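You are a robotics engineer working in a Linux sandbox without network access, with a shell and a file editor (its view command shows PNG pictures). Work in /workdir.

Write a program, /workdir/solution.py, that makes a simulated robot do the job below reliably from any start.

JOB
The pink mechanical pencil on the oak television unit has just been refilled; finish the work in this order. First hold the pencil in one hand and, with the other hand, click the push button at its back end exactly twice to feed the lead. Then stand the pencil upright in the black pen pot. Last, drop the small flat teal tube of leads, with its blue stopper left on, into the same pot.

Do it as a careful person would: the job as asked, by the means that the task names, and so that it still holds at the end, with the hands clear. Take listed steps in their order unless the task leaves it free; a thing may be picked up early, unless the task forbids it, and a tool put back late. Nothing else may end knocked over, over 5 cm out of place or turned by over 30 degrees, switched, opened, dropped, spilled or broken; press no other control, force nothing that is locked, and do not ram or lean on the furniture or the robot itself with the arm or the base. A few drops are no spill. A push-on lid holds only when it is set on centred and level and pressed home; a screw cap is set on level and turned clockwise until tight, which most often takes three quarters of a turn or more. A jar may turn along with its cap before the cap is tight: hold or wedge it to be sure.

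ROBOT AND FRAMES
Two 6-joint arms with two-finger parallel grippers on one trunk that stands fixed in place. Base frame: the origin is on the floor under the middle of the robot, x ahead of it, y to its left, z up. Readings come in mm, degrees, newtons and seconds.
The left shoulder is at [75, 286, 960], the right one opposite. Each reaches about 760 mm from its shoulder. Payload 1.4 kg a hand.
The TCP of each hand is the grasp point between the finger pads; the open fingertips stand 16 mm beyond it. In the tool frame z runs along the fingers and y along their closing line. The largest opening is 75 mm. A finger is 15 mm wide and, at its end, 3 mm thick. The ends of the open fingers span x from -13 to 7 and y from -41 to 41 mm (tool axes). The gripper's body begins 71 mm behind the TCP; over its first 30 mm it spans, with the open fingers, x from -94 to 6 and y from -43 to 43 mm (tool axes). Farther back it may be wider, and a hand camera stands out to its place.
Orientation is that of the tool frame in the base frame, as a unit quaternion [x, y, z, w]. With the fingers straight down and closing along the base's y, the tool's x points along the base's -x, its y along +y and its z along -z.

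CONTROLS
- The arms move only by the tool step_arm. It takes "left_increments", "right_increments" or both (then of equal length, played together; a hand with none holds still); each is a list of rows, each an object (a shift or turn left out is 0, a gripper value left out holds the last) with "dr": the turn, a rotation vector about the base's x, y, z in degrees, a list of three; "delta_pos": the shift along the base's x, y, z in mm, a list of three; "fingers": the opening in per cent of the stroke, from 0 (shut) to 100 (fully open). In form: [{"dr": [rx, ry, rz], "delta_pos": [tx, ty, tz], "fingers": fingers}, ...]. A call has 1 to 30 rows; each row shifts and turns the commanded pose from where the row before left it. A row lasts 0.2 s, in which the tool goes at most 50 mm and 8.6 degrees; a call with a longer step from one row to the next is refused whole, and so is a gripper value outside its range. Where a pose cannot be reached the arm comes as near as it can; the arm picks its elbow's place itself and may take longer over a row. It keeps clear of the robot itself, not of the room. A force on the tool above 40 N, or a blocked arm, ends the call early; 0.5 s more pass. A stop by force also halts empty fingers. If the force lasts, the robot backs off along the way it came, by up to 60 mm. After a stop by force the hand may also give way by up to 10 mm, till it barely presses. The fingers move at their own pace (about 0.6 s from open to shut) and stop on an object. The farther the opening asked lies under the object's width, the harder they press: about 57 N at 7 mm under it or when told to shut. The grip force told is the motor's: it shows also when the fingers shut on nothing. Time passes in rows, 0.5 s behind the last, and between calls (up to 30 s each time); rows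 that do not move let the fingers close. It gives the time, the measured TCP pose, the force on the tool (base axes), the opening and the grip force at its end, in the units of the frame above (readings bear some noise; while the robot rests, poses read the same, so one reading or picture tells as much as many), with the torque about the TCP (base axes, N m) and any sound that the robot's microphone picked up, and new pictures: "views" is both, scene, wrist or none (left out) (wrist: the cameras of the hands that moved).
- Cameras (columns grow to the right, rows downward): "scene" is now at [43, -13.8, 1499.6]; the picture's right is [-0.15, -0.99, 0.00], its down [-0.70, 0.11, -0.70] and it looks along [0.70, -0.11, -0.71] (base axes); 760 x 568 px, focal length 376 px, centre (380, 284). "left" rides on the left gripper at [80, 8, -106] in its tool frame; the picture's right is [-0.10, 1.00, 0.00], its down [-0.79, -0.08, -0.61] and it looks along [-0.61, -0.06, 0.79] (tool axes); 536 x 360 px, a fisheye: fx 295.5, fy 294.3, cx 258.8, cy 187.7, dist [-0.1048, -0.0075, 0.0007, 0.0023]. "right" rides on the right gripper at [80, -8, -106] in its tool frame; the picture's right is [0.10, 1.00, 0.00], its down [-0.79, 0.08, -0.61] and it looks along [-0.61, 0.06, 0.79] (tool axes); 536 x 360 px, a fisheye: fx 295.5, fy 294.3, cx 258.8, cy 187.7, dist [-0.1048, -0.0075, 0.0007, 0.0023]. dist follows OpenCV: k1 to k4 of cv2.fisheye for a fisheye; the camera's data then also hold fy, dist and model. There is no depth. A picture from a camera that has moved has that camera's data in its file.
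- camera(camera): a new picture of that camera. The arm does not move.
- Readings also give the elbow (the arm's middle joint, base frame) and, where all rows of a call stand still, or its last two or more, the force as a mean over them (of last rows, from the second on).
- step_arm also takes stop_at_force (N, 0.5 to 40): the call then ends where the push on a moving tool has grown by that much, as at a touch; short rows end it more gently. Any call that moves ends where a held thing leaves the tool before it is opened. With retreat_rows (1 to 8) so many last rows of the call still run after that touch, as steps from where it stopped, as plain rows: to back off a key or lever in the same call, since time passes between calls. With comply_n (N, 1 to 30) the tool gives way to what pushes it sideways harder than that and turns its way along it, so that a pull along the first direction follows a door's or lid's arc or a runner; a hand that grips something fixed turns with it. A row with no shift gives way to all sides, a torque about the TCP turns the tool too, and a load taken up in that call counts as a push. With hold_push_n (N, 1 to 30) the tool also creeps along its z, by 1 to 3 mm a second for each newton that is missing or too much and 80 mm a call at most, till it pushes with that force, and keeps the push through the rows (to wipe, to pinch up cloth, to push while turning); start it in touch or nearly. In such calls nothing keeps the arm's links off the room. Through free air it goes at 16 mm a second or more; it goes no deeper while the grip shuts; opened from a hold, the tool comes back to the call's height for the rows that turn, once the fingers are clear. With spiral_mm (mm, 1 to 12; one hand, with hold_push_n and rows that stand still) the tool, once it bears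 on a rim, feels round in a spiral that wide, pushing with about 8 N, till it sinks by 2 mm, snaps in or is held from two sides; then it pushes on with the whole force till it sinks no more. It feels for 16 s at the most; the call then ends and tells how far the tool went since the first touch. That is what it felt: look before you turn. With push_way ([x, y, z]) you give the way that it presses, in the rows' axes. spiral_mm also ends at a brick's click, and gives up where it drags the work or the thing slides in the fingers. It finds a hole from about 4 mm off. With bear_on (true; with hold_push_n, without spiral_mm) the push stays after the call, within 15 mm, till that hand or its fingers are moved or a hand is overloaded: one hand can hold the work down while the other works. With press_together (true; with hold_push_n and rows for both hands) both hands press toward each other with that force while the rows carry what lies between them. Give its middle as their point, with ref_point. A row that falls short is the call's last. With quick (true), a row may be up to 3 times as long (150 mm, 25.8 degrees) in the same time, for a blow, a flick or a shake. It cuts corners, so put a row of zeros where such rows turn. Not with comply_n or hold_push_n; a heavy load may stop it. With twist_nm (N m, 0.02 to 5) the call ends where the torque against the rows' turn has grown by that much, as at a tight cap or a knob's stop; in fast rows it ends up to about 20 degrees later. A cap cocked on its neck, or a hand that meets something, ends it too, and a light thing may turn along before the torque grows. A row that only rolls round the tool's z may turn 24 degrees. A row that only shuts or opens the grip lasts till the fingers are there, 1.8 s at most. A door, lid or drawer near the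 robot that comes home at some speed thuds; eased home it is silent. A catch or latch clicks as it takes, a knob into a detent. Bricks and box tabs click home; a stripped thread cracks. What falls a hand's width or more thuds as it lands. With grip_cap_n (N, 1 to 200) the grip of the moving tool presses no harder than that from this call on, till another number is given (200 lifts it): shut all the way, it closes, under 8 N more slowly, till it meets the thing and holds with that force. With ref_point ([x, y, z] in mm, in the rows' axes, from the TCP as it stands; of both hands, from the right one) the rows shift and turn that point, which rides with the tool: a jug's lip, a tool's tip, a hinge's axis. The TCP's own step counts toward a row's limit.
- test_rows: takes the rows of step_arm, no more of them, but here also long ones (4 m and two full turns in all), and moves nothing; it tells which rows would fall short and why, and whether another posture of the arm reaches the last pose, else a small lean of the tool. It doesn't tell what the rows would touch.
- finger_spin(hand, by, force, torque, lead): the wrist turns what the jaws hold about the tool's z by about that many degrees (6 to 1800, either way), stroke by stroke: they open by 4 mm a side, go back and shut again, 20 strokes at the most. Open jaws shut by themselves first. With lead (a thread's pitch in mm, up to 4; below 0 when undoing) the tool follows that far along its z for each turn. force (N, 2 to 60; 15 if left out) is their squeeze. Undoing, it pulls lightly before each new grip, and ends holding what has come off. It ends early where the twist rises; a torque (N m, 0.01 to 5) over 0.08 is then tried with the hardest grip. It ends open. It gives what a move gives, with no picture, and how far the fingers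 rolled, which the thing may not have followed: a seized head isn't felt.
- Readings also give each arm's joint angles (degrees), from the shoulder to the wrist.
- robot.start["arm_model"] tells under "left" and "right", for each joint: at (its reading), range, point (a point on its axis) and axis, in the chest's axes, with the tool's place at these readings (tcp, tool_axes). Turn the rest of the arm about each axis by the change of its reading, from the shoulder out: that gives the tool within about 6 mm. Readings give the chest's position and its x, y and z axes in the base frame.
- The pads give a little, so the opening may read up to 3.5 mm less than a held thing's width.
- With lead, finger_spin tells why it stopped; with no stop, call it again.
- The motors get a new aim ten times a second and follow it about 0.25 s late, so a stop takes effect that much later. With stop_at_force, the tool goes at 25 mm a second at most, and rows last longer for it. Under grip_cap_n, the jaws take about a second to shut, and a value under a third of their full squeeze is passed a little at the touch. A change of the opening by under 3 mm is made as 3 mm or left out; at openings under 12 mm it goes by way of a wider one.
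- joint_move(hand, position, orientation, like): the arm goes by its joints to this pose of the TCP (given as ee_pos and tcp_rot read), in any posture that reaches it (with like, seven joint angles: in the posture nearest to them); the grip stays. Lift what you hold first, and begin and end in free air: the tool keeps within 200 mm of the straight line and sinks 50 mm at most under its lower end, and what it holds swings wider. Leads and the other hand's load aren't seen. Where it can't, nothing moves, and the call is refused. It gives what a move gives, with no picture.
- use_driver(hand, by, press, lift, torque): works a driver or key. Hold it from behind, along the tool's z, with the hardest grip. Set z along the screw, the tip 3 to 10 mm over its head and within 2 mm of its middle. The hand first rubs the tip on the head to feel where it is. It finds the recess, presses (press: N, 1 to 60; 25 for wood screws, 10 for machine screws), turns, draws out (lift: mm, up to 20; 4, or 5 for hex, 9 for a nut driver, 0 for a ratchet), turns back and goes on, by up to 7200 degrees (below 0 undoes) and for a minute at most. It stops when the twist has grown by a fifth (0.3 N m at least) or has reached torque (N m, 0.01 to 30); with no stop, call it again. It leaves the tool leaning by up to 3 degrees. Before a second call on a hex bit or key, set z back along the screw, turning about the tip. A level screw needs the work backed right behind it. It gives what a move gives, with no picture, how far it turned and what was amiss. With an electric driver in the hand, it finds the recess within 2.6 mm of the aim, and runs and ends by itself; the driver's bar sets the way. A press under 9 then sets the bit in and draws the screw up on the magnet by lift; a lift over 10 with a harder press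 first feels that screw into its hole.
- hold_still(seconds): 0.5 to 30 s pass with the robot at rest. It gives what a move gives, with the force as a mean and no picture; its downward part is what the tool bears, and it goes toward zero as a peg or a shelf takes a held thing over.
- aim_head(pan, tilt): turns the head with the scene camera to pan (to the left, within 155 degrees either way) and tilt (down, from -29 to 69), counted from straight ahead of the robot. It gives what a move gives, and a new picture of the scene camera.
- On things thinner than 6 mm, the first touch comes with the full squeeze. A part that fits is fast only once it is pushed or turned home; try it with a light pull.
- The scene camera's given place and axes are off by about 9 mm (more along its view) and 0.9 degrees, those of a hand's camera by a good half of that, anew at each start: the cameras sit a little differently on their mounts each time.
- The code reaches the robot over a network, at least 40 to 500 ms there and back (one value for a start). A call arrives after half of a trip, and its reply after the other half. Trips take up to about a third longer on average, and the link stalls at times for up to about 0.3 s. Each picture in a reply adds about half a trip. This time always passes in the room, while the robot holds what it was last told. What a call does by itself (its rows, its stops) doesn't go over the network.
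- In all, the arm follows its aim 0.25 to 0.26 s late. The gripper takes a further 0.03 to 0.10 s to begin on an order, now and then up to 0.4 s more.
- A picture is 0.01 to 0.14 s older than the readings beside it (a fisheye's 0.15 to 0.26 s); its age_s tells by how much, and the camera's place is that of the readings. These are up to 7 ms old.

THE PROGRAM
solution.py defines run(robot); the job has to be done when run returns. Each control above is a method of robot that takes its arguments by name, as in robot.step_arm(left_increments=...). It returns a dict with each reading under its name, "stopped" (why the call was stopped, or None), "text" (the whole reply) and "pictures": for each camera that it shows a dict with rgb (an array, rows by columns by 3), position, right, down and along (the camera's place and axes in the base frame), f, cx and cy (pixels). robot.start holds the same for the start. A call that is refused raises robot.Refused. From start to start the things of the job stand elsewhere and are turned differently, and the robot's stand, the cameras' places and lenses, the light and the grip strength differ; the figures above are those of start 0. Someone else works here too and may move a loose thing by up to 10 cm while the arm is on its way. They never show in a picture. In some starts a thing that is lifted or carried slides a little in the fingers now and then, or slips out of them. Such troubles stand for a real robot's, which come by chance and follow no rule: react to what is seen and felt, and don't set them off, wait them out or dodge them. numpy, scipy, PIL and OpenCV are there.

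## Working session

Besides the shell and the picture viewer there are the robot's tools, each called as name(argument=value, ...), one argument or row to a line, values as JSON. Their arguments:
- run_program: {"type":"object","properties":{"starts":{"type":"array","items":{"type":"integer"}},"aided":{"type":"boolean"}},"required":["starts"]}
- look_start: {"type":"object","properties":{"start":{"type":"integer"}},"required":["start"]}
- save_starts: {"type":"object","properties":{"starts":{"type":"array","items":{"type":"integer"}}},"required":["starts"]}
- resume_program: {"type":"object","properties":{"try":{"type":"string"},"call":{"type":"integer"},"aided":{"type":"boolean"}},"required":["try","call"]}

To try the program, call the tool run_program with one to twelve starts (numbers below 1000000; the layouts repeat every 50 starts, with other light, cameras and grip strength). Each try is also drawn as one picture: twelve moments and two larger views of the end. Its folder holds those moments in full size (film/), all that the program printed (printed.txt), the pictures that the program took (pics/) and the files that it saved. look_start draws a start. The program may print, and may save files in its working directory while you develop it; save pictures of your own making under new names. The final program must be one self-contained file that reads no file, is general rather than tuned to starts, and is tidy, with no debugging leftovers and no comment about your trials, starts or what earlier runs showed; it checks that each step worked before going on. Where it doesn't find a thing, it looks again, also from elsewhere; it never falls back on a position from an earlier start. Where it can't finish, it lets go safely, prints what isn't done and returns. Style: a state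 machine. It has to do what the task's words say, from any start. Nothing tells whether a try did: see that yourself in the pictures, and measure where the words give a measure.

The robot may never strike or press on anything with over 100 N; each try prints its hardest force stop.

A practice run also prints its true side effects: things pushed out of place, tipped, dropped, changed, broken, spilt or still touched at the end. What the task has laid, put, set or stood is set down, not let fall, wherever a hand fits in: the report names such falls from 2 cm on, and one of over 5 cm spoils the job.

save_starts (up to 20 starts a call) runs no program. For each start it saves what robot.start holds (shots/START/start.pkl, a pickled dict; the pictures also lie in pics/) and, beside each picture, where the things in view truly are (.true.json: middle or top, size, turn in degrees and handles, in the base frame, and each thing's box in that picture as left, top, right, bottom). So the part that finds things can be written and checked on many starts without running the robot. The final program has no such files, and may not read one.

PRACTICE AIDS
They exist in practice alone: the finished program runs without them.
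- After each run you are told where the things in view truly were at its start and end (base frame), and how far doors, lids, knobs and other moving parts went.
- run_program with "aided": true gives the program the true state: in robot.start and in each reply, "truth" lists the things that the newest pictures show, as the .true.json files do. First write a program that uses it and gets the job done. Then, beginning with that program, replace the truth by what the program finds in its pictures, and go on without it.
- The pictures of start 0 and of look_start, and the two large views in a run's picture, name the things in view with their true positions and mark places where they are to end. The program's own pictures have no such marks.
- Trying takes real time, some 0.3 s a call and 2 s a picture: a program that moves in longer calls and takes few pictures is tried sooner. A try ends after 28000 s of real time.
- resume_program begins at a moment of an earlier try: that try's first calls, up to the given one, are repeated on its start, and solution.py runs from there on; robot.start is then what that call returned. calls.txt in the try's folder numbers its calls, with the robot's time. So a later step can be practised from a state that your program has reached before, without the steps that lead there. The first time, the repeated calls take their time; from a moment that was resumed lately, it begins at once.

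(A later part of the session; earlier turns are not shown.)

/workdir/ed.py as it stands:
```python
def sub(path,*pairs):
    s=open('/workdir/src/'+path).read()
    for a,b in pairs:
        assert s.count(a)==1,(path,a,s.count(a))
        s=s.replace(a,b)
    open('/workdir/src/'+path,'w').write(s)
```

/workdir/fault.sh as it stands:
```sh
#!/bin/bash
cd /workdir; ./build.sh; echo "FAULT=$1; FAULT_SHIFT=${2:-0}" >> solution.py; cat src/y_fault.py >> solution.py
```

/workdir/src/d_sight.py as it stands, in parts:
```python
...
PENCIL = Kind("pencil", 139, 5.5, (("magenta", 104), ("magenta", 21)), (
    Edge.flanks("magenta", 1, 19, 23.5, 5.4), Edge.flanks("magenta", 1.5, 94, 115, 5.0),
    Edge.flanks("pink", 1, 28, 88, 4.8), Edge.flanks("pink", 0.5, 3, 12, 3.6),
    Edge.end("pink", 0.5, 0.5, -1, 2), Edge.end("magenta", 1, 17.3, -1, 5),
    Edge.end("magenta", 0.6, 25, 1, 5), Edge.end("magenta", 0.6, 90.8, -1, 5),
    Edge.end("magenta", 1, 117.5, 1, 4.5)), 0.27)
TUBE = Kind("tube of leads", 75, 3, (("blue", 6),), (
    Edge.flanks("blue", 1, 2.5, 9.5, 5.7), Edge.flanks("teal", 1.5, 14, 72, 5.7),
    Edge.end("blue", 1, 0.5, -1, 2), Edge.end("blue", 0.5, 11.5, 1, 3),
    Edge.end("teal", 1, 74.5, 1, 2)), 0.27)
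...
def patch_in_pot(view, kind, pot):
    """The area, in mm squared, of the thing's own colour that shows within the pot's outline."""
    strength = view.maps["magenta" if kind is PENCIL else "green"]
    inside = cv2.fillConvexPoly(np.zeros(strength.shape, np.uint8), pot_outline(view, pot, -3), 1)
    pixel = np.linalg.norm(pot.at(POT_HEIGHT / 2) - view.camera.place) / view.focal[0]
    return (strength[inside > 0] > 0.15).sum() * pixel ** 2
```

```bash
cd /workdir && cat src/d_sight.py
```

```text
# ------------------------------------------------------------------------------------- sight

def ramp(values, low, high):
    return np.clip((values - low) / (high - low), 0, 1)


class View:
    """A picture, its camera, and the colour maps in which the things stand out."""

    def __init__(self, picture):
        self.camera = Pose(np.array(picture["position"], float),
                           np.column_stack([picture["right"], picture["down"], picture["along"]]))
        self.focal = np.array([picture["f"], picture.get("fy", picture["f"])])
        self.centre = np.array([picture["cx"], picture["cy"]])
        angles = np.linspace(0, 1.35, 400)
        if picture.get("model") == "fisheye":
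            radii = angles * np.polyval([*picture["dist"][::-1], 1], angles ** 2)
        else:
            radii = np.tan(angles)
        self.lens = angles, radii

        smooth = cv2.GaussianBlur(picture["rgb"].astype(np.float32), (0, 0), 0.7)
        red, green, blue = np.log(smooth + 8).transpose(2, 0, 1)
        magenta = red + blue - 2 * green
        wood = (red - blue > 0.6) & (magenta < -0.2)
        shade = np.percentile(red[wood] if wood.sum() > 2000 else red, 60) - red
        self.maps = {
            "magenta": ramp(magenta, 0.3, 1.1) * ramp(red - green, 0.1, 0.4),
            "pink": ramp(magenta, -0.2, 0.3) * ramp(red - green, 0.03, 0.18),
            "blue": ramp(blue - red, 0.2, 1.0),
            "teal": ramp(green - red, -0.25, 0.15),
            "green": ramp(green - red, 0.1, 0.5),
            "wood": wood.astype(np.float32),
            "dark": ramp(shade, -0.1, 0.9),
            "black": ramp(shade, 0.2, 0.7) * ramp(blue - red, -0.8, -0.25),
        }

    def pixels(self, points):
        local = self.camera.inner(points)
        across = np.hypot(local[..., 0], local[..., 1]) + 1e-9
        radius = np.interp(np.arctan2(across, local[..., 2]), *self.lens, right=99)
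        return self.centre + self.focal * local[..., :2] * (radius / across)[..., None]

    def rays(self, pixels):
        flat = (pixels - self.centre) / self.focal
        angle = np.interp(np.linalg.norm(flat, axis=-1), *self.lens[::-1])[..., None]
        return np.concatenate([unit(flat) * np.sin(angle), np.cos(angle)], -1) @ self.camera.axes.T

    def sample(self, colour, points):
        """The map's values at an array of rows of points; NaN outside the picture."""
        return cv2.remap(self.maps[colour], self.pixels(points).astype(np.float32), None,
                         cv2.INTER_LINEAR, borderValue=np.nan)


@dataclass
class Edge:
    """Pairs of points just inside and just outside the border of a coloured part.

    The points are given as: along the thing's axis, sideways as the camera sees it, and
    toward the camera.
    """
    colour: str
    weight: float
    inside: np.ndarray
    outside: np.ndarray

    @staticmethod
    def across(colour, weight, border, outward, steps):
        return Edge(colour, weight, np.vstack([border - step * outward for step in steps]),
                    np.vstack([border + step * outward for step in steps]))

    @staticmethod
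    def flanks(colour, weight, first, last, radius):
        sides = np.repeat([[0, -1, 0], [0, 1, 0]], 6, axis=0)
        border = np.outer(np.tile(np.linspace(first, last, 6), 2), [1, 0, 0]) + radius * sides
        return Edge.across(colour, weight, border, sides, (1.5, 4))

    @staticmethod
    def end(colour, weight, mark, facing, height):
        border = np.array([[mark, side, height] for side in (-2, 0, 2)])
        return Edge.across(colour, weight, border, np.array([facing, 0, 0]), (1.2, 2.5, 5))

    @staticmethod
    def circle(colour, weight, mark, radius, steps):
        angles = np.radians(np.arange(7.5, 360, 15))
        spokes = np.column_stack([0 * angles, np.sin(angles), np.cos(angles)])
        outward = unit(spokes + np.outer(np.cos(angles), [2, 0, 0]))
        return Edge.across(colour, weight, radius * spokes + [mark, 0, 0], outward, steps)

    @staticmethod
    def ring(colour, weight, mark, radius, width):
        middle = Edge.circle(colour, weight, mark, radius, (0, 0))
        beside = Edge.circle(colour, weight, mark, radius, (-width, width))
        return Edge(colour, weight, middle.inside, beside.outside)


@dataclass(eq=False)
class Kind:
    name: str
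    length: float
    radius: float
    beacons: tuple          # colour and mark of the patches that a search starts from
    edges: tuple
    least_match: float

    def match(self, view, middles, ways):
        """How well the picture shows this thing at each of the given poses, from 0 to 1."""
        sideways = unit(np.cross(ways, view.camera.place - middles))
        frames = np.stack([ways, sideways, np.cross(sideways, ways)], axis=1)
        ends = (middles - ways * self.length / 2)[:, None]
        total = 0
        for edge in self.edges:
            contrast = (view.sample(edge.colour, ends + edge.inside @ frames)
                        - view.sample(edge.colour, ends + edge.outside @ frames))
            total = total + edge.weight * np.nan_to_num(contrast).mean(axis=1)
        return total / sum(edge.weight for edge in self.edges)


PENCIL = Kind("pencil", 139, 5.5, (("magenta", 104), ("magenta", 21)), (
    Edge.flanks("magenta", 1, 19, 23.5, 5.4), Edge.flanks("magenta", 1.5, 94, 115, 5.0),
    Edge.flanks("pink", 1, 28, 88, 4.8), Edge.flanks("pink", 0.5, 3, 12, 3.6),
    Edge.end("pink", 0.5, 0.5, -1, 2), Edge.end("magenta", 1, 17.3, -1, 5),
    Edge.end("magenta", 0.6, 25, 1, 5), Edge.end("magenta", 0.6, 90.8, -1, 5),
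    Edge.end("magenta", 1, 117.5, 1, 4.5)), 0.27)
TUBE = Kind("tube of leads", 75, 3, (("blue", 6),), (
    Edge.flanks("blue", 1, 2.5, 9.5, 5.7), Edge.flanks("teal", 1.5, 14, 72, 5.7),
    Edge.end("blue", 1, 0.5, -1, 2), Edge.end("blue", 0.5, 11.5, 1, 3),
    Edge.end("teal", 1, 74.5, 1, 2)), 0.27)
POT = Kind("pen pot", POT_HEIGHT, POT_RADIUS, (("black", POT_HEIGHT),), (
    Edge.ring("dark", 1.5, 3.5, 39.5, 6), Edge.circle("black", 1, 95, 38.9, (2, 6)),
    Edge.flanks("dark", 0.5, 20, 70, 39)), 0.3)


@dataclass
class Guess:
    """Where a thing is expected: its pose, and how far off that may be along some axes."""
    rod: Rod
    shift: tuple            # spread of its middle
    swing: tuple            # spread of its way, in radians
    axes: np.ndarray

    @staticmethod
    def lying(error):
        """Anywhere on the top, whose height the camera knows to within `error`."""
        return Guess(Rod(np.array([480, 0, TOP_Z + 4]), np.zeros(3)),
                     (200, 220, error), (1e3, 1e3, error / 200), np.eye(3))

    @staticmethod
    def standing(error):
        return Guess(Rod(np.array([570, 200, TOP_Z + POT_HEIGHT]), -UP),
                     (120, 160, error), (error / 200,) * 3, np.eye(3))

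    @staticmethod
    def near(rod, shift, swing):
        return Guess(rod, (shift,) * 3, (swing,) * 3, np.eye(3))

    @staticmethod
    def gripped(rod, tool):
        """In the plane between the fingers, where it may have slid or swivelled."""
        return Guess(rod.out_of(tool), (14, 5, 10), (0.2, 0.06, 0.2), tool.axes)

    @staticmethod
    def potted(pot):
        """A pencil that stands in the pot."""
        return Guess(Rod(pot.end + 38 * UP, -UP), (18, 18, 6), (0.35, 0.35, 0.2), np.eye(3))

    def surprise(self, kind, middles, ways):
        shift = (middles - self.rod.at(kind.length / 2)) @ self.axes / self.shift
        swing = (ways - self.rod.way) @ self.axes / self.swing
        return (shift ** 2).sum(axis=1) + (swing ** 2).sum(axis=1)


def climb(merit, start, random):
    """The nearby peak of a merit, found by sampling ever more narrowly round the best trials."""
    spread = 9 * np.eye(len(start))
    for _ in range(25):
        trials = random.multivariate_normal(start, spread, 200)
        best = trials[np.argsort(-merit(trials))[:30]]
        spread = 0.4 * spread + 0.6 * (best - start).T @ (best - start) / len(best)
        start = best.mean(axis=0)
    return start


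def mount_error(view, tool):
    """How far from their place a hand's camera sees its open fingers; None if it does not."""
    inner = np.linspace((-10.6, 37.7, 10.3), (-34.6, 37.7, -23.7), 12)
    outer = [np.linspace((7.6, 39.9, 9.8), (7.6, 44.2, -13.2), 6, endpoint=False),
             np.linspace((7.6, 44.2, -13.2), (7.6, 52.4, -33.2), 6)]
    border = np.vstack([inner, *outer, [(8.4, 38.5, 11.5)] * 4])
    outward = np.array([(0, -1, 0)] * 12 + [(0, 1, 0)] * 12 + [(0.8, 0, 0.6)] * 4)
    mirror = np.array([1, -1, 1])
    edge = Edge.across("dark", 1, np.vstack([border, border * mirror]),
                       np.vstack([outward, outward * mirror]), (0.6, 1.5))

    def merit(shifts):
        inside, outside = (view.sample(edge.colour, tool.outer(points + shifts[:, None]))
                           for points in (edge.inside, edge.outside))
        return np.nan_to_num(inside - outside).mean(axis=1)

    random = np.random.default_rng(0)
    shifts = random.normal(0, 8, (5000, 3))
    shift = climb(merit, shifts[merit(shifts).argmax()], random)
    mount_error.last = merit(shift[None])[0]
    return shift if merit(shift[None])[0] > 0.35 else None


def first_poses(view, kind, guess, random):
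    """Poses that agree with the guess and put a beacon of the thing on a patch of its colour."""
    count = 5000 // len(kind.beacons)

    def scattered(centre, spread):
        return centre + random.normal(size=(count, 3)) * spread @ guess.axes.T

    if max(guess.shift) < 40:
        yield np.hstack([scattered(guess.rod.at(kind.length / 2), guess.shift),
                         40 * unit(scattered(guess.rod.way, guess.swing))])
    for colour, mark in kind.beacons:
        strength = view.maps[colour]
        patch = (strength > 0.3).astype(np.uint8)
        _, labels, stats, _ = cv2.connectedComponentsWithStats(patch)
        rows, columns = np.nonzero(patch)
        if not len(rows):
            continue
        rays = view.rays(np.column_stack([columns, rows]))
        scaled = rays @ guess.axes / guess.shift
        offset = (guess.rod.at(mark) - view.camera.place) @ guess.axes / guess.shift
        depths = np.maximum(scaled @ offset / (scaled ** 2).sum(axis=1), 40)
        misses = ((scaled * depths[:, None] - offset) ** 2).sum(axis=1)
        areas = stats[labels[rows, columns], cv2.CC_STAT_AREA]
        odds = strength[rows, columns] ** 2 / areas ** 0.75 * np.exp(-misses / 8) + 1e-12
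        picks = random.choice(len(rows), count, p=odds / odds.sum())
        depths = depths[picks] + random.normal(size=count) / np.linalg.norm(scaled[picks], axis=1)
        ways = unit(scattered(guess.rod.way, guess.swing))
        middles = view.camera.place + rays[picks] * depths[:, None] + (kind.length / 2 - mark) * ways
        yield np.hstack([middles, 40 * ways])


def locate(view, kind, guess, leniency=1.0):
    """The thing's axis where the picture shows it, else None; lenient for a half hidden thing."""
    random = np.random.default_rng(0)

    def merit(poses):
        middles, ways = poses[:, :3], unit(poses[:, 3:])
        return kind.match(view, middles, ways) - 0.006 * guess.surprise(kind, middles, ways)

    poses = np.vstack([np.zeros((0, 6)), *first_poses(view, kind, guess, random)])
    if not len(poses):
        return None
    poses, refined = poses[np.argsort(-merit(poses))], []
    while len(poses) and len(refined) < 6:
        refined.append(climb(merit, poses[0], random))
        poses = poses[np.linalg.norm(poses - poses[0], axis=1) > 15]
    refined = np.array(refined)
    merits = merit(refined)
    best = refined[merits.argmax()]
    locate.last = merits, refined
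    radius_in_pixels = kind.radius * view.focal[0] / np.linalg.norm(best[:3] - view.camera.place)
    if merits.max() * leniency < kind.least_match * np.clip(radius_in_pixels / 3.3, 0.5, 1):
        return None
    return Rod.through(best[:3], kind.length / 2, unit(best[3:]))


def pot_outline(view, pot, margin):
    ring = np.array([(POT_RADIUS + margin) * heading(azimuth) for azimuth in range(0, 360, 20)])
    corners = view.pixels(np.vstack([pot.end + ring, pot.at(POT_HEIGHT) + ring]))
    return cv2.convexHull(corners.round().astype(np.int32))


def overlaps_pot(view, points, pot):
    outline = pot_outline(view, pot, 4)
    return all(cv2.pointPolygonTest(outline, pixel, False) >= 0
               for pixel in view.pixels(points).tolist())


def patch_in_pot(view, kind, pot):
    """The area, in mm squared, of the thing's own colour that shows within the pot's outline."""
    strength = view.maps["magenta" if kind is PENCIL else "green"]
    inside = cv2.fillConvexPoly(np.zeros(strength.shape, np.uint8), pot_outline(view, pot, -3), 1)
    pixel = np.linalg.norm(pot.at(POT_HEIGHT / 2) - view.camera.place) / view.focal[0]
    return (strength[inside > 0] > 0.15).sum() * pixel ** 2
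```

```bash
cd /workdir && cat src/e_plan.py src/y_fault.py src/z_dev.py
```

```text
# ---------------------------------------------------------------------------------- planning

def slant(degrees):
    """The way in the tool frame that leans from its x toward its z by this angle."""
    return heading(0, degrees)


def raised(joints, degrees):
    """The same posture with the shoulder drawn back, which lifts the hand."""
    return joints - [0, degrees, 0, 0, 0, 0]


@dataclass
class Held:
    kind: Kind
    rod: Rod                # in the tool frame

    def facing(self):
        return np.sign(self.rod.way[0])

    def tilt(self):
        return np.degrees(np.arcsin(self.facing() * self.rod.way[2]))

    def mark(self):
        return self.rod.mark_of(np.array([-2.0, 0, 10]))

    def lowest_end(self, tool):
        return min(self.rod.out_of(tool).at(np.array([0, self.kind.length])), key=UP.dot)

    def offers_button(self):
        """Whether a pencil held like this leaves the other hand room at its back end."""
        return self.facing() < 0 and 52 < self.mark() < 98 and abs(self.tilt()) < 27


@dataclass
class Grasp:
    """A way to take a thing off the top, with the hand turned and leaning by these angles."""
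    kind: Kind
    mark: float             # where along the thing the fingers shut
    facing: int             # 1 with the hand's camera toward the thing's far end, else -1
    yaw: float
    tilt: float
    roll: float

    def pose(self, rod):
        way = heading(azimuth_of(self.facing * rod.way) + self.yaw)
        axes = aligning(slant(self.tilt), way, turn(way, self.roll) @ -UP)
        pose = Pose.putting([-2, 0, 13], rod.at(self.mark), axes)
        lowest = pose.outer(hand_points(self.opening()))[:, 2].min()
        return pose.shifted(UP * (rod.at(self.mark)[2] - self.kind.radius - lowest))

    def opening(self):
        return 42 + 0.3 * abs(self.yaw)

    def awkwardness(self):
        best_tilt, easy_yaw = (0, 18) if self.kind is PENCIL else (12, 14)
        return ((self.yaw / easy_yaw) ** 2 + ((self.tilt - best_tilt) / 18) ** 2
                + (self.roll / (1.5 * self.kind.radius)) ** 2
                + 0.5 * (self.facing > 0) + 3 * self.just_to_move())

    def just_to_move(self):
        """Whether the work cannot go on from this grasp, so that it only serves to move the thing."""
        if self.kind is TUBE:
            return self.tilt < 0
        return self.facing > 0 or abs(self.tilt) > 20 or abs(self.mark - PENCIL.length / 2) > 10

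    def overlook(self, rod):
        """The pose from which the hand's camera sees the thing clear of the fingers."""
        return Pose.putting([6, 0, 105], rod.at(0.45 * self.kind.length), self.pose(rod).axes)

    def within_reach(self, arm, rod, spare):
        outward = heading(azimuth_of(rod.end - arm.pivots[0]))
        return all(arm.leeway(arm.solve(pose)) > 10
                   for pose in (self.pose(rod).shifted(spare * outward), self.overlook(rod)))


def grasps(kind):
    holds = itertools.product((72, 38, 108), (1, -1)) if kind is PENCIL else [(42, 1), (53, -1)]
    options = itertools.product(holds, range(-48, 49, 12), (-34, -20, -10, 0, 10, 20, 34),
                                range(-15, 16, 5))
    return [Grasp(kind, *hold, *angles) for hold, *angles in options]


@dataclass
class Entry:
    """A way to bring a held thing into the pot: one of its marks comes to a place in the pot."""
    mark: float
    offset: np.ndarray      # from the middle of the pot's rim
    way: np.ndarray
    fingers: np.ndarray

    def pose(self, held, pot):
        return Pose.putting(held.rod.at(self.mark), pot.end + self.offset,
                            aligning(held.rod.way, self.way, self.fingers))

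    def poised(self, held, pot, height):
        """The same, but with the thing's lowest end this high over the middle of the rim."""
        pose = self.pose(held, pot)
        return pose.shifted((pot.end + height * UP - held.lowest_end(pose)) * [0.85, 0.85, 1])


class Room:
    """What is known of the things on the unit, and plans that keep clear of them."""

    def __init__(self, arms):
        self.arms = arms
        self.pot = None         # its axis, from the middle of its rim down
        self.lying = {}         # the axes of the things that lie on the top
        self.potted = set()     # the things that were seen in the pot
        self.leaning = None     # the potted pencil's axis, from the middle of the rim

    def place_pot(self, seen):
        self.pot = Rod(seen.end, -UP)

    def note_lying(self, view, error, handled):
        """Take from a view of the top the things that are not known yet."""
        known = {*self.lying, *self.potted, *(arm.held.kind for arm in self.arms if arm.held)}
        for kind in (PENCIL, TUBE):
            seen = kind not in known and locate(view, kind, Guess.lying(error))
            marks = kind.length * np.array([0.5, 0.8])
            if seen and not (kind in handled and overlaps_pot(view, seen.at(marks), self.pot)):
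                self.lying[kind] = seen

    def note_contents(self, view):
        """Take from a close view of the pot which things are in it."""
        pencil = locate(view, PENCIL, Guess.potted(self.pot))
        self.leaning = pencil and Rod(pencil.end - self.pot.end, pencil.way)
        self.potted |= {kind for kind in (PENCIL, TUBE) if patch_in_pot(view, kind, self.pot) > 25}

    def pencil_clearance(self, points):
        """Distance from the potted pencil, or from wherever it may lean if that is unknown."""
        if PENCIL not in self.potted:
            return np.inf
        if self.leaning:
            tops = self.leaning.at(np.arange(0, PENCIL.length, 10))
        else:
            tops = [50 * heading(azimuth) + 25 * UP for azimuth in range(0, 360, 20)]
        return cKDTree(self.pot.end + tops).query(points)[0].min() - PENCIL.radius

    def pot_clearance(self, points, hollow=False):
        off_wall = np.linalg.norm(points[:, :2] - self.pot.end[:2], axis=1) - POT_RADIUS
        height = np.maximum(points[:, 2] - self.pot.end[2], 0)
        from_pot = np.hypot(off_wall if hollow else np.maximum(off_wall, 0), height).min()
        return min(from_pot, max(self.pencil_clearance(points), 0) + 8)

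    def route(self, arm, goal):
        """Postures by way of which the arm gets to the goal with room to spare."""
        other = next(each for each in self.arms if each is not arm)
        other_hand, start = cKDTree(other.outline(other.pose())), arm.joints()

        def clearance(joints):
            points = arm.outline(arm.forward(joints))
            return min(points[:, 2].min() - TOP_Z, other_hand.query(points)[0].min(),
                       self.pot_clearance(points) if self.pot else np.inf)

        def spare(stops):
            way = [a + share * (b - a) for a, b in zip([start, *stops], stops)
                   for share in np.linspace(0, 1, 17)]
            return min(clearance(joints) - min(42, at_start + np.abs(joints - start).max() / 2,
                                               at_goal + np.abs(joints - goal).max() / 2)
                       for joints in way)

        at_start, at_goal = clearance(start) - 4, clearance(goal) - 4
        routes = [[goal]]
        for lift in (4, 8, 13, 20, 30):
            up, over = raised(start, lift), raised(goal, lift)
            routes += [[over, goal], [up, goal], [up, over, goal]]
        routes = [stops for stops in routes if all(arm.leeway(stop) > 3 for stop in stops[:-1])]
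        return next((stops for stops in routes if spare(stops) >= 0), None) or max(routes, key=spare)

    def find_grasp(self, arm, rod, options):
        """The least awkward of the grasps that the arm can make clear of the pot, if any."""
        ranked = []
        for grasp in options:
            hand = hand_points(grasp.opening())
            room = min(self.pot_clearance(grasp.pose(rod).outer(hand)),
                       self.pot_clearance(grasp.overlook(rod).outer(hand)))
            if room > 8:
                cost = grasp.awkwardness() + (max(27 - room, 0) / 7) ** 2
                ranked += [(cost, 22, grasp), (cost + 2, 8, grasp)]
        return next((grasp for _, spare, grasp in sorted(ranked, key=lambda option: option[0])
                     if grasp.within_reach(arm, rod.shifted(arm.offset), spare)), None)

    def pot_bearing(self, arm):
        return azimuth_of(self.pot.end - arm.pivots[0])

    def pot_lookout(self, arm, nearest, swerve, steepest):
        """A posture from which the hand's camera has all of the pot in view."""
        sight = slant(108)
        for distance, pitch in itertools.product(range(nearest, 480, 40), range(steepest, 45, -7)):
            axes = axes_from(heading(self.pot_bearing(arm) + swerve, -pitch), -UP)
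            pose = Pose.putting(CAMERA + distance * sight, self.pot.at(POT_HEIGHT / 2), axes)
            joints = arm.solve(pose)
            if arm.leeway(joints) > 10:
                return joints
        raise Trouble("the pot is out of reach")

    def find_entry(self, arm, ranked, least_room):
        for _, entry in sorted(ranked, key=lambda option: option[0]):
            pose = entry.pose(arm.held, self.pot)
            hand = pose.outer(np.vstack([hand_points(10), hand_points(AJAR)]))
            if self.pot_clearance(hand, hollow=True) < least_room or hand[:, 2].min() < TOP_Z + 25:
                continue
            if all(arm.leeway(arm.solve(each)) > 10
                   for each in (entry.poised(arm.held, self.pot, 25), pose)):
                return entry
        raise Trouble(f"the hand finds no way to bring the {arm.held.kind.name} into the pot")

    def pencil_entry(self, arm):
        """Point on the pot's floor, leaning on the rim at the side away from the tube."""
        bearing = self.pot_bearing(arm)
        tube = self.lying.get(TUBE)
        away = heading(azimuth_of(self.pot.end - tube.at(35)) if tube else bearing)
        ranked = []
        for side, swerve, hover in itertools.product(range(-150, 181, 30), (0, -20, 20, -40, 40),
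                                                     (0, 7, 14)):
            fingers, toward = heading(bearing + swerve), heading(bearing + swerve + side)
            rise = UP + 0.18 * toward + 0.05 * fingers     # or its clip rolls it round the rim
            offset = (POT_RADIUS - 4) * toward - (POT_HEIGHT - POT_FLOOR - hover) * rise
            ranked.append(((swerve / 30) ** 2 + ((abs(side) - 90) / 35) ** 2 + hover / 7
                           + (angle_between(toward, away) / 90) ** 2,
                           Entry(PENCIL.length, offset, -unit(rise), fingers)))
        return self.find_entry(arm, ranked, 4)

    def tube_entry(self, arm):
        """Free end inside the rim, with the fingers and the tube's fall clear of the pencil."""
        bearing, held = self.pot_bearing(arm), arm.held
        hand = np.vstack([hand_points(10), hand_points(AJAR)])
        ranked = []
        for lean, swerve, height, ahead, aside in itertools.product(
                (32, 22, 12), (0, -20, 20, -40, 40), (10, 17, 24), (0, 7), (0, -8, 8, -15, 15)):
            fingers = heading(bearing + swerve)
            offset = ahead * fingers + aside * np.cross(UP, fingers) + height * UP
            way = held.facing() * heading(bearing + swerve, -90 - lean)
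            entry = Entry(TUBE.length / 2, offset, way, fingers)
            pose = entry.pose(held, self.pot)
            room = self.pencil_clearance(np.vstack([
                pose.outer(hand), entry.poised(held, self.pot, -12).outer(hand)]))
            tube = held.rod.out_of(pose).at(np.linspace(0, TUBE.length, 6))
            fall = self.pencil_clearance(np.vstack([tube - drop * UP for drop in (0, 20, 40, 60)]))
            ranked.append((((lean + held.tilt() - 42) / 14) ** 2 + (swerve / 30) ** 2 + height / 12
                           + (ahead ** 2 + aside ** 2) / 200 + (max(24 - room, 0) / 6) ** 2
                           + (max(18 - fall, 0) / 8) ** 2, entry))
        return self.find_entry(arm, ranked, 9)

    def free_places(self, view, kind):
        """Ways for a thing to lie on bare wood between the arms, well away from the pot."""
        band = box_points((-20, kind.length + 20), (-40, 40), (0, 0), step=10)
        for x, y, yaw in itertools.product((420, 380, 460), (0, -50, 50), range(0, 360, 30)):
            rod = Rod.through(np.array([x, y, TOP_Z + kind.radius]), kind.length / 2, heading(yaw))
            points = Pose(rod.end, turn(UP, yaw)).outer(band)
            if view.sample("wood", points[None]).mean() > 0.985 and self.pot_clearance(points) > 40:
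                yield rod

# ---- fault injection (development only)
_FAULTS=[('fetch',PENCIL,1),('click',PENCIL,0),('hand_over',PENCIL,0),('stand_pencil',PENCIL,1),('fetch',TUBE,1),('drop_tube',TUBE,0),('stand_pencil',PENCIL,3),('drop_tube',TUBE,1)]
_play=Arm.play; _n=[0]; _F=[]
def _play_faulty(self,rows,settle,**o):
    if not _F:
        _F.append(_FAULTS[int(abs(self.link.robot.start['left_ee_pos'][1])*10+FAULT_SHIFT)%len(_FAULTS)] if FAULT is None else _FAULTS[FAULT]); print('Setback-plan',_F[0][0],_F[0][1].name,_F[0][2])
    st,kind,n=_F[0]
    if self.held and self.held.kind is kind and _state[0]==st and len(rows)>=4:
        _n[0]+=1
        if _n[0]==n+1:
            k=len(rows)//2; rows=list(rows); rows[k]=dict(rows[k],fingers=35); rows+= [{"fingers":35},{"fingers":0},{"fingers":0},{"fingers":0}]
    return _play(self,rows,settle,**o)
Arm.play=_play_faulty


# ---- development layer
import pickle, time, traceback, builtins
_LINES=[]
def print(*a): _LINES.append(' '.join(str(x) for x in a))
np.set_printoptions(precision=1, suppress=True, linewidth=220)
_LOG=[]; _T={}; _job=[None]
_locate=locate
def _truth_rod(kind):
    try:
        if kind is PENCIL:
            b=np.array(_T['pink pencil button']['handles'][0],float); c=np.array(_T['mechanical pencil']['centre'],float); return c,78,unit(c-b)
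        if kind is TUBE: return np.array(_T['lead tube']['centre'],float),39.5,None
        return np.array(_T['pen pot']['centre'],float),49,None
    except KeyError: return None
def _locate_logged(view,kind,guess,leniency=1.0):
    _locate_logged.last=(np.zeros(1),None)
    r=_locate(view,kind,guess,leniency); j=_job[0]
    s=f'    see#{view.number} {view.name} {kind.name} {np.round(np.sort(_locate_logged.last[0])[::-1]*100).astype(int)}'
    if r:
        s+=f' end {r.end} way {np.round(r.way*100).astype(int)}'
        t=_truth_rod(kind)
        if t: s+=f' err {r.at(t[1])-t[0]}'
        if view.name!='scene': h=r.into(view.tool); s+=f' tool {h.end} {np.round(h.way*100).astype(int)}'
    else: s+=' NONE'
    print(s); _LOG[view.number]['fits'].append((kind.name,(guess.rod.end,guess.rod.way,guess.shift,guess.swing,guess.axes),leniency,None if r is None else (r.end,r.way)))
    return r
locate=_locate_logged
_patch=patch_in_pot
def patch_in_pot(view,kind,pot):
    a=_patch(view,kind,pot); print(f'    patch#{view.number} {kind.name} {a:.0f}'); return a
_look0=Job.look; _pic0=Link.picture; _P=[None]
def _pic(self,c): _P[0]=_pic0(self,c); return _P[0]
Link.picture=_pic
_me=mount_error
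def mount_error(v,t):
    r=_me(v,t); print('    mount',r,round(mount_error.last,2)); return r
def _look(self,camera):
    v=_look0(self,camera); p=dict(_P[0],position=v.camera.place); v.number=len(_LOG); v.name=camera
    v.tool={a.side:a.pose() for a in self.arms}.get(camera)
    _LOG.append(dict(cam=camera,pic=p,tool=None if v.tool is None else (v.tool.place,v.tool.axes),truth=dict(_T),state=_state[0],fits=[]))
    return v
Job.look=_look
_STRAY=[None]
_state=['']
def _wrap(cls,name,show):
    f=getattr(cls,name)
    def g(self,*a,**k):
        if show=='state': _state[0]=name; print(f'== {name} t={self.link.readings["time_s"]} clicks {self.link.clicks()}')
        r=f(self,*a,**k)
        if show=='arm': print(f'  {name} {self.side} at {self.pose().place} trail {self.trailing()} gap {self.gap()} q {np.round(self.joints()).astype(int)}'+(f' btn {_T["pink pencil button"]["now"]} heard {self.link.clicks()}' if _state[0]=='click' and 'pink pencil button' in _T else ''))
        if show=='ret': print(f'  {name} ->',{k:v for k,v in vars(r).items() if k!='kind'} if hasattr(r,'__dict__') else (len(r) if isinstance(r,list) else r))
        return r
    setattr(cls,name,g)
for n in STATES: _wrap(Job,n,'state')
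for n in ('slide','swing','push','set_fingers'): _wrap(Arm,n,'arm')
for n in ('find_grasp','find_entry'): _wrap(Room,n,'ret')
_call=Link.call
def _call_logged(self,c,**k):
    o=_call(self,c,**k)
    for l in o['text'].split('\n'):
        if not l.startswith(('time_s','left_','right_','chest','head','left joints','right joints','taken')) and l.strip(): print('   !!',l[:200])
    for t in o.get('truth',[]):
        _T[t['name']]=t
    N={t['name']:t for t in o.get('truth',[])}
    for t in o.get('truth',[]):
        if t['name']=='fine pencil lead' and 'lead tube' in N and np.linalg.norm(np.array(t['centre'])-N['lead tube']['centre'])>25: _STRAY[0]=t['centre']
    return o
Link.call=_call_logged
def run(robot):
    for t in robot.start.get('truth',[]): _T[t['name']]=t
    job=_job[0]=Job(robot)
    try: job.run()
    finally:
        print('TRUTH',{k:(v['centre'],v.get('tilt')) for k,v in _T.items() if k in ('mechanical pencil','lead tube','lead tube cap','pen pot')})
        tube=_T.get('lead tube'); cap=_T.get('lead tube cap')
        print('END t',job.link.readings['time_s'],' '.join(job.link.sounds.split()),'STRAY' if _STRAY[0] else '',_STRAY[0] or '')
        pickle.dump(_LOG,open('log.pkl','wb')); open('log.txt','w').write('\n'.join(_LINES)+'\n')
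        builtins.print('\n'.join(l[:130] for l in _LINES if l.startswith(('Setback','Not done','The job','END')))[-500:])
```

```bash
cd /workdir && cat src/f_job.py
```

```text
# ----------------------------------------------------------------------------------- the job

class Job:
    """The state machine.  Each state is a method that returns the next state."""

    PARKED = {"left": np.array([-30.0, 25, 100, 35, 90, 0]),
              "right": np.array([-30.0, -5, 110, 60, 90, 0])}
    WAITING = np.array([8.0, 28, 100, 35, 90, 0])       # the right hand, loaded, over the top
    LOOKOUT = np.array([30.0, 10, 105, 55, 90, 0])
    MEETING = np.array([485.0, -35, 850])               # where both hands work on the pencil
    MOST_STEPS = 90

    def __init__(self, robot):
        self.link = Link(robot)
        self.left, self.right = self.arms = Arm(self.link, "left"), Arm(self.link, "right")
        self.room = Room(self.arms)
        self.top_view = None
        self.handled = set()
        self.setbacks_in_a_row = 0

    def run(self):
        state = self.calibrate
        for _ in range(self.MOST_STEPS):
            try:
                state = state()
            except Trouble as trouble:
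                print(f"Setback: {trouble}.")
                self.setbacks_in_a_row += 1
                state = self.recover
            if state is None or self.setbacks_in_a_row > 6:
                break
        self.finish()

    def holder(self):
        return next((arm for arm in self.arms if arm.held), None)

    def hands_for(self, kind):
        """Both arms, first the one that is to work with this thing."""
        return (self.right, self.left) if kind is PENCIL else (self.left, self.right)

    def due(self):
        """The thing that is to go into the pot next."""
        return next((kind for kind in (PENCIL, TUBE) if kind not in self.room.potted), None)

    # ---- moving and looking

    def travel(self, arm, goal, opening=None):
        """Go to a pose or a posture, round whatever is in the way."""
        joints = arm.solve(goal) if isinstance(goal, Pose) else goal
        if arm.leeway(joints) < 0:
            raise Trouble(f"the {arm.side} arm cannot reach there")
        if np.abs(joints - arm.joints()).max() > 2:
            for stop in self.room.route(arm, joints):
                arm.swing(stop, opening)
        elif opening is not None:
            arm.set_fingers(opening)

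    def park(self, arm):
        loaded_right = arm is self.right and arm.held
        self.travel(arm, self.WAITING if loaded_right else self.PARKED[arm.side])

    def rise(self, arm):
        """Lift the hand until it is well clear of the top and of the pot."""
        for _ in range(5):
            points = arm.outline(arm.pose())
            near_pot = self.room.pot and self.room.pot_clearance(points) < 20
            if points[:, 2].min() > TOP_Z + 55 and not near_pot:
                break
            arm.swing(raised(arm.joints(), 5))

    def look(self, camera):
        view = View(self.link.picture(camera))
        for arm in self.arms:
            if arm.side == camera:
                view.camera = view.camera.shifted(-arm.pose().axes @ arm.mount_error)
        return view

    def check_hold(self, arm):
        """Measure how the held thing lies in the fingers now; gives the view that showed it."""
        view, held = self.look(arm.side), arm.held
        seen = locate(view, held.kind, Guess.gripped(held.rod, arm.pose()), leniency=1.4)
        if seen is None:
            raise Trouble(f"the {held.kind.name} does not show in the {arm.side} hand")
        held.rod = seen.into(arm.pose())
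        return view

    def overviews(self):
        """Views of the top from ever new places, each with the error of its camera's height."""
        self.link.call("aim_head", pan=5, tilt=55)
        self.top_view = self.look("scene")
        yield self.top_view, 3
        if self.handled and self.room.pot and not self.holder():
            yield self.look_into_pot(), 12
        for arm in self.arms:
            if not arm.held:
                self.travel(arm, self.LOOKOUT)
                yield self.look(arm.side), 12
                self.park(arm)
        for pan, tilt in ((30, 50), (-25, 62)):
            self.link.call("aim_head", pan=pan, tilt=tilt)
            yield self.look("scene"), 3

    def touch_down(self, arm):
        """Lower the hand until it, or what it holds, rests lightly on something."""
        for _ in range(12):
            height = arm.pose().place[2]
            arm.push(-4 * UP)
            if height - arm.pose().place[2] < 1.3 and -arm.trailing()[2] > 1.3 * arm.slack() + 2:
                return
        raise Trouble(f"the {arm.side} hand finds nothing to rest on")

    def watch_pot(self):
        """Note where the pot stands now, unless an arm hides it; someone may have moved it."""
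        if seen := locate(self.look("scene"), POT, Guess.standing(3)):
            self.room.place_pot(seen)

    def spot(self, arm, kind):
        """Where the hand's own camera sees the thing that it is about to take."""
        seen = locate(self.look(arm.side), kind, Guess.lying(12))
        if seen is None:
            raise Trouble(f"the {kind.name} does not show under the hand")
        if seen.agrees(self.room.lying[kind], 55):
            arm.offset = seen.at(40) - self.room.lying[kind].at(40)
        self.room.lying[kind] = seen.shifted(-arm.offset)
        return seen

    def plan_pick(self, kind):
        """The arm that is to take the thing, the other arm, and the grasp."""
        for arm, other in itertools.permutations(self.hands_for(kind)):
            if grasp := self.room.find_grasp(arm, self.room.lying[kind], grasps(kind)):
                return arm, other, grasp
        raise Trouble(f"neither hand can take the {kind.name} where it lies")

    def straddle(self, arm, grasp, rod):
        """Set the open fingers down on the top with the thing between them; gives its axis."""
        for _ in range(3):
            arm.slide(grasp.pose(rod).shifted(9 * UP), pace=8)
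            self.touch_down(arm)
            rod = locate(self.look(arm.side), grasp.kind, Guess.near(rod, 12, 0.1))
            if rod is None:
                break
            print('    miss',(grasp.pose(rod).place - arm.pose().place) @ arm.pose().axes)
            if np.linalg.norm((grasp.pose(rod).place - arm.pose().place)[:2]) < 8:
                return rod
            arm.slide(arm.pose().shifted(12 * UP), pace=8, within=8)
        raise Trouble(f"the {grasp.kind.name} does not come between the fingers")

    def pick(self, arm, grasp, expected):
        kind = grasp.kind
        arm.slide(grasp.pose(expected).shifted(24 * UP), pace=8)
        rod = self.spot(arm, kind)
        if not rod.agrees(expected, 25):
            raise Trouble(f"the {kind.name} is not where it was")
        rod = self.straddle(arm, grasp, rod)
        arm.relax()
        arm.set_fingers(21, LIGHT_GRIP)
        self.touch_down(arm)
        arm.set_fingers(0, LIGHT_GRIP)
        arm.set_fingers(0, TUBE_GRIP if kind is TUBE else FULL_GRIP)
        if not arm.grips():
            raise Trouble(f"the fingers did not shut on the {kind.name}")
        mark = rod.mark_of(arm.pose().outer([-2, 0, 13]))
        way = grasp.facing * slant(grasp.tilt)
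        arm.held = Held(kind, Rod.through(np.array([-2.0, 0, 12]), mark, way))
        del self.room.lying[kind]
        self.handled.add(kind)
        self.setbacks_in_a_row = 0
        arm.slide(arm.pose().shifted(22 * UP), pace=6, within=8)
        arm.swing(raised(arm.joints(), 6))
        self.check_hold(arm)

    def let_go(self, arm, opening):
        arm.held = None
        arm.set_fingers(opening)

    def laying_poses(self, arm):
        """Poses that lay what the hand holds on a free place, with the axis it then has."""
        held = arm.held
        tilt = np.clip(held.tilt(), -36, 36)
        for rod in self.room.free_places(self.top_view, held.kind):
            pose = Pose.putting(held.rod.at(held.kind.length / 2), rod.at(held.kind.length / 2),
                                aligning(slant(tilt), held.facing() * rod.way, -UP))
            pose = pose.shifted(UP * (TOP_Z + 22 - arm.outline(pose)[:, 2].min()))
            if arm.leeway(arm.solve(pose)) > 12 and self.room.pot_clearance(arm.outline(pose)) > 25:
                yield pose, rod

    def lay_down(self, arm):
        """Lay the held thing down, best where the hand that is to use it takes it easily."""
        kind = arm.held.kind
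        easy = [grasp for grasp in grasps(kind) if grasp.awkwardness() < 2]
        options = list(self.laying_poses(arm))
        if not options:
            raise Trouble(f"there is no free place for the {kind.name}")
        pose = next((pose for pose, rod in options
                     if self.room.find_grasp(self.hands_for(kind)[0], rod, easy)), options[0][0])
        self.travel(arm, raised(arm.solve(pose), 5))
        arm.slide(pose, pace=8)
        self.touch_down(arm)
        self.let_go(arm, 28)
        arm.swing(raised(arm.joints(), 10))

    def hold_out(self, way, fingers):
        """The right hand holds the pencil out this way, high enough over the pot; gives its axis."""
        arm, held = self.right, self.right.held
        self.watch_pot()
        lift = np.clip(170 - np.linalg.norm((self.room.pot.end - self.MEETING)[:2]), 0, 50)
        self.travel(arm, Pose.putting(held.rod.at(74), self.MEETING + lift * UP,
                                      aligning(held.rod.way, way, fingers)))
        self.check_hold(arm)
        pencil = held.rod.out_of(arm.pose())
        if not held.offers_button() or angle_between(pencil.way, way) > 15:
            raise Trouble("the pencil has slid in the right hand")
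        return pencil

    def offered_pencil(self, expected, error):
        seen = locate(self.look("left"), PENCIL, Guess.near(expected, error, 0.1))
        if seen is None:
            raise Trouble("the left hand does not see the pencil in the right one")
        return seen

    def close_in(self, pose_for, pencil, within):
        """Steer the left hand by its camera to a pose that is given relative to the pencil."""
        for _ in range(4):
            self.left.slide(pose_for(pencil), pace=8, within=2)
            pencil = self.offered_pencil(pencil, 10)
            if np.linalg.norm(pose_for(pencil).place - self.left.pose().place) < within:
                return pencil
        raise Trouble("the left hand does not come to rest at the pencil")

    def find_pot(self, swerve=0, steepest=55):
        """Measure the pot with the left hand's camera; gives the view and the pot as seen."""
        arm, room, nearest = self.left, self.room, 300
        for _ in range(3):
            self.travel(arm, room.pot_lookout(arm, nearest, swerve, steepest))
            view = self.check_hold(arm) if arm.held else self.look("left")
            seen = locate(view, POT, Guess.standing(12))
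            if seen is None:
                nearest += 70
                continue
            moved = np.linalg.norm((seen.end - room.pot.end)[:2])
            room.place_pot(seen)
            if moved < 45:
                return view, seen
        raise Trouble("the pot is not where it was")

    def look_into_pot(self):
        """Look from several sides, since one thing may hide the other; gives the last view."""
        self.room.potted = set()
        steep = [(-25, 76), (25, 76)]   # these tell a dropped thing behind the mesh from one in it
        for swerve, steepest in steep if self.setbacks_in_a_row else [(0, 55), *steep]:
            view, _ = self.find_pot(swerve, steepest)
            self.room.note_contents(view)
            if self.room.potted >= self.handled:
                break
        return view

    def enter_pot(self, plan_entry):
        """Bring the held thing over the pot, dip it in, check that it is in, and lower it."""
        arm, room = self.left, self.room
        _, seen = self.find_pot()
        self.travel(arm, plan_entry(arm).poised(arm.held, room.pot, 25))
        self.check_hold(arm)
        entry = plan_entry(arm)         # anew, as the thing may have slid on the way
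        self.travel(arm, entry.poised(arm.held, room.pot, 25))
        arm.slide(entry.poised(arm.held, room.pot, -12), pace=8)
        seen = locate(self.look("left"), POT, Guess.near(seen, 12, 0.04), leniency=2.5)
        if seen is None or np.linalg.norm((seen.end - arm.held.lowest_end(arm.pose()))[:2]) > 28:
            raise Trouble(f"the {arm.held.kind.name} has not dipped into the pot")
        room.place_pot(seen)
        goal = entry.pose(arm.held, room.pot)
        if arm.held.kind is PENCIL:     # its clip must get past the rim first
            arm.slide(goal.shifted(10 * unit(entry.way * [1, 1, 0]) + 10 * UP), pace=6, within=6)
        arm.slide(goal, pace=5, within=6)

    def leave_pot(self):
        arm = self.left
        way = arm.held.facing() * arm.held.rod.out_of(arm.pose()).way
        self.let_go(arm, AJAR)
        arm.slide(arm.pose().backed(15).shifted(-20 * way), pace=6, within=10)
        arm.slide(arm.pose().backed(70).shifted(15 * UP), within=20)

    # ---- the states

    def calibrate(self):
        """Learn how each hand's camera really sits from where it sees the open fingers."""
        for arm in self.arms:
            for posture in (arm.joints(), self.PARKED[arm.side]):
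                self.travel(arm, posture, STROKE)
                if (error := mount_error(self.look(arm.side), arm.pose())) is not None:
                    arm.mount_error = error
                    break
        return self.survey

    def survey(self):
        """With the hands out of the way, find the pot and the thing that is due."""
        for arm in self.arms:
            self.park(arm)
        room, pot = self.room, None
        room.lying = {}
        for number, (view, error) in enumerate(self.overviews()):
            leniency = 1.25 if view is self.top_view else 1
            if not pot and (pot := locate(view, POT, Guess.standing(error), leniency)):
                room.place_pot(pot)
            if pot and number >= self.setbacks_in_a_row // 2:      # a view may have misled
                room.note_lying(view, error, self.handled)
            if pot and (self.holder() or self.due() is None or self.due() in room.lying):
                return self.choose
        raise Trouble(f"the {self.due().name if pot else POT.name} is nowhere to be seen")

    def choose(self):
        arm = self.holder()
        if arm is None:
            return self.due() and self.fetch
        held, clicked = arm.held, self.link.clicks() >= CLICKS
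        if self.setbacks_in_a_row > 2:
            return self.put_back
        if held.kind is TUBE:
            return self.drop_tube if arm is self.left and held.tilt() > -8 else self.put_back
        if arm is self.left:
            return self.stand_pencil if clicked and held.mark() < 35 else self.put_back
        if not held.offers_button():
            return self.put_back
        return self.hand_over if clicked else self.click

    def fetch(self):
        """Pick up what is due; where its hand cannot take it as it lies, first move it."""
        kind = self.due()
        for _ in range(5):
            arm, other, grasp = self.plan_pick(kind)
            expected = self.room.lying[kind].shifted(arm.offset)
            self.park(other)
            self.travel(arm, grasp.overlook(expected), grasp.opening())
            self.watch_pot()
            seen = self.spot(arm, kind)
            if seen.agrees(expected, 40) and self.room.find_grasp(arm, self.room.lying[kind], [grasp]):
                self.pick(arm, grasp, seen)
                return self.choose
        raise Trouble(f"the hand does not come to rest over the {kind.name}")

    def put_back(self):
        self.lay_down(self.holder())
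        return self.survey

    def click(self):
        """Hold the pencil out, button first, and press that with the side of the left fingers."""
        left = self.left

        def pressing(pencil, distance=16):
            axes = aligning(heading(90, 8), pencil.way, heading(-90, -45))
            return Pose.putting([-8, 9, -10], pencil.at(-distance), axes)

        pencil = self.hold_out(heading(0), heading(90, -45))
        self.travel(left, pressing(pencil, 45).backed(55), opening=0)
        pencil = self.offered_pencil(pencil, 22)
        misses = 0
        while self.link.clicks() < CLICKS:
            pencil = self.close_in(pressing, pencil, within=4.5)
            misses += not self.press(pencil.way)
            if misses > 2:
                raise Trouble("the button does not click")
            pencil = self.offered_pencil(pencil, 14)
        left.slide(left.pose().backed(150), within=20)
        return self.hand_over

    def press(self, way):
        """Push until the button has clicked and gone home, then let it up again."""
        left, right = self.left, self.right
        heard, ready = self.link.clicks(), left.pose()
        apart = (right.pose().place - ready.place) @ way
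        left.push(36 * way)
        for _ in range(6):
            closed = apart - (right.pose().place - left.pose().place) @ way
            if self.link.clicks() > heard or closed > 42:
                break
            left.push(12 * way)
        if self.link.clicks() > heard:
            left.push(14 * way)
        left.push(ready.place - 6 * way - left.forward(left.aim).place, pace=8, settle=3)
        return self.link.clicks() > heard

    def hand_over(self):
        """The left hand takes the pencil by its collar, so that it can stand it point down."""
        left, right = self.left, self.right
        held = Held(PENCIL, Rod.through(np.array([-2.5, 0, 4]), 19, slant(47)))

        def taking(pencil, distance=0):
            axes = aligning(held.rod.way, pencil.way, heading(32, 4))
            return Pose.putting(held.rod.at(25), pencil.at(25), axes).backed(distance)

        pencil = self.hold_out(heading(-55, -29), heading(91, -56))
        self.travel(left, taking(pencil, 85), opening=36)
        pencil = self.offered_pencil(pencil, 22)
        pencil = self.close_in(lambda rod: taking(rod, 45), pencil, within=8)
        self.close_in(taking, pencil, within=4)
        left.set_fingers(0)
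        if not left.grips():
            raise Trouble("the left fingers did not shut on the pencil")
        left.held = held
        self.setbacks_in_a_row = 0
        self.let_go(right, 36)
        right.slide(right.pose().backed(60), within=10)
        self.check_hold(left)
        self.park(right)
        return self.stand_pencil

    def stand_pencil(self):
        self.enter_pot(self.room.pencil_entry)
        self.touch_down(self.left)
        self.left.relax()
        self.leave_pot()
        return self.check_pot

    def drop_tube(self):
        self.enter_pot(self.room.tube_entry)
        self.leave_pot()
        return self.check_pot

    def check_pot(self):
        self.look_into_pot()
        return self.due() and self.survey

    def recover(self):
        """Get the hands clear after a setback; the survey then shows how things stand."""
        for arm in self.arms:
            if arm.held and arm.gap() < EMPTY:
                arm.held = None
        for arm in self.arms:
            if not arm.held:
                with contextlib.suppress(Trouble):
                    arm.set_fingers(max(arm.gap(), 28))
                    arm.slide(arm.pose().backed(25), within=15)
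            self.rise(arm)
        return self.survey

    def finish(self):
        """Leave the hands empty and clear, and tell how far the job got."""
        for arm in self.arms:
            with contextlib.suppress(Trouble):
                self.rise(arm)
                if arm.held:
                    self.lay_down(arm)
                self.park(arm)
        clicks = self.link.clicks()
        missing = [f"the {kind.name} is not in the pot" for kind in (PENCIL, TUBE)
                   if kind not in self.room.potted]
        if clicks != CLICKS:
            missing.insert(0, f"the button has clicked {clicks} times instead of {CLICKS}")
        if self.link.stopper_loose():
            missing.append("the stopper has come loose")
        print(f"Not done: {'; '.join(missing)}." if missing else "The job is done.")


def run(robot):
    Job(robot).run()
```

```bash
cd /workdir && cat ed.py && python3 - <<'P'
from ed import sub
sub('e_plan.py',("""        self.potted |= {kind for kind in (PENCIL, TUBE) if patch_in_pot(view, kind, self.pot) > 25}
""","""        self.potted |= {kind for kind, least_area in ((PENCIL, 100), (TUBE, 30))
                        if patch_in_pot(view, kind, self.pot) > least_area}
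"""))
P
./fault.sh None; cat q.sh sm.sh
```

```text
def sub(path,*pairs):
    s=open('/workdir/src/'+path).read()
    for a,b in pairs:
        assert s.count(a)==1,(path,a,s.count(a))
        s=s.replace(a,b)
    open('/workdir/src/'+path,'w').write(s)
1359 full.py
#!/bin/bash
# state sequences that differ from the plain one, with setbacks
./sm.sh $1 $1 | grep -v -E 'TRUTH|END|stops so far' | grep -v 'calibrate survey fetch click hand_over stand_pencil check_pot survey fetch drop_tube check_pot finish $' | cut -c1-230
#!/bin/bash
# summary of runs: sm.sh first last
cd /workdir/runs
for d in $(ls | awk -F_ -v a=$1 -v b=$2 '$1+0>=a && $1+0<=b'); do f=$d/log.txt; [ -f $f ] || f=$d/printed.txt; echo "--- $d: $(grep -E '^==' $f | awk '{printf "%s ", $2}' | sed 's/choose //g')"; grep -E 'Setback|!!|Not done|END|TRUTH|Error' $f | grep -v 'heard: click$' | cut -c1-220; done
```

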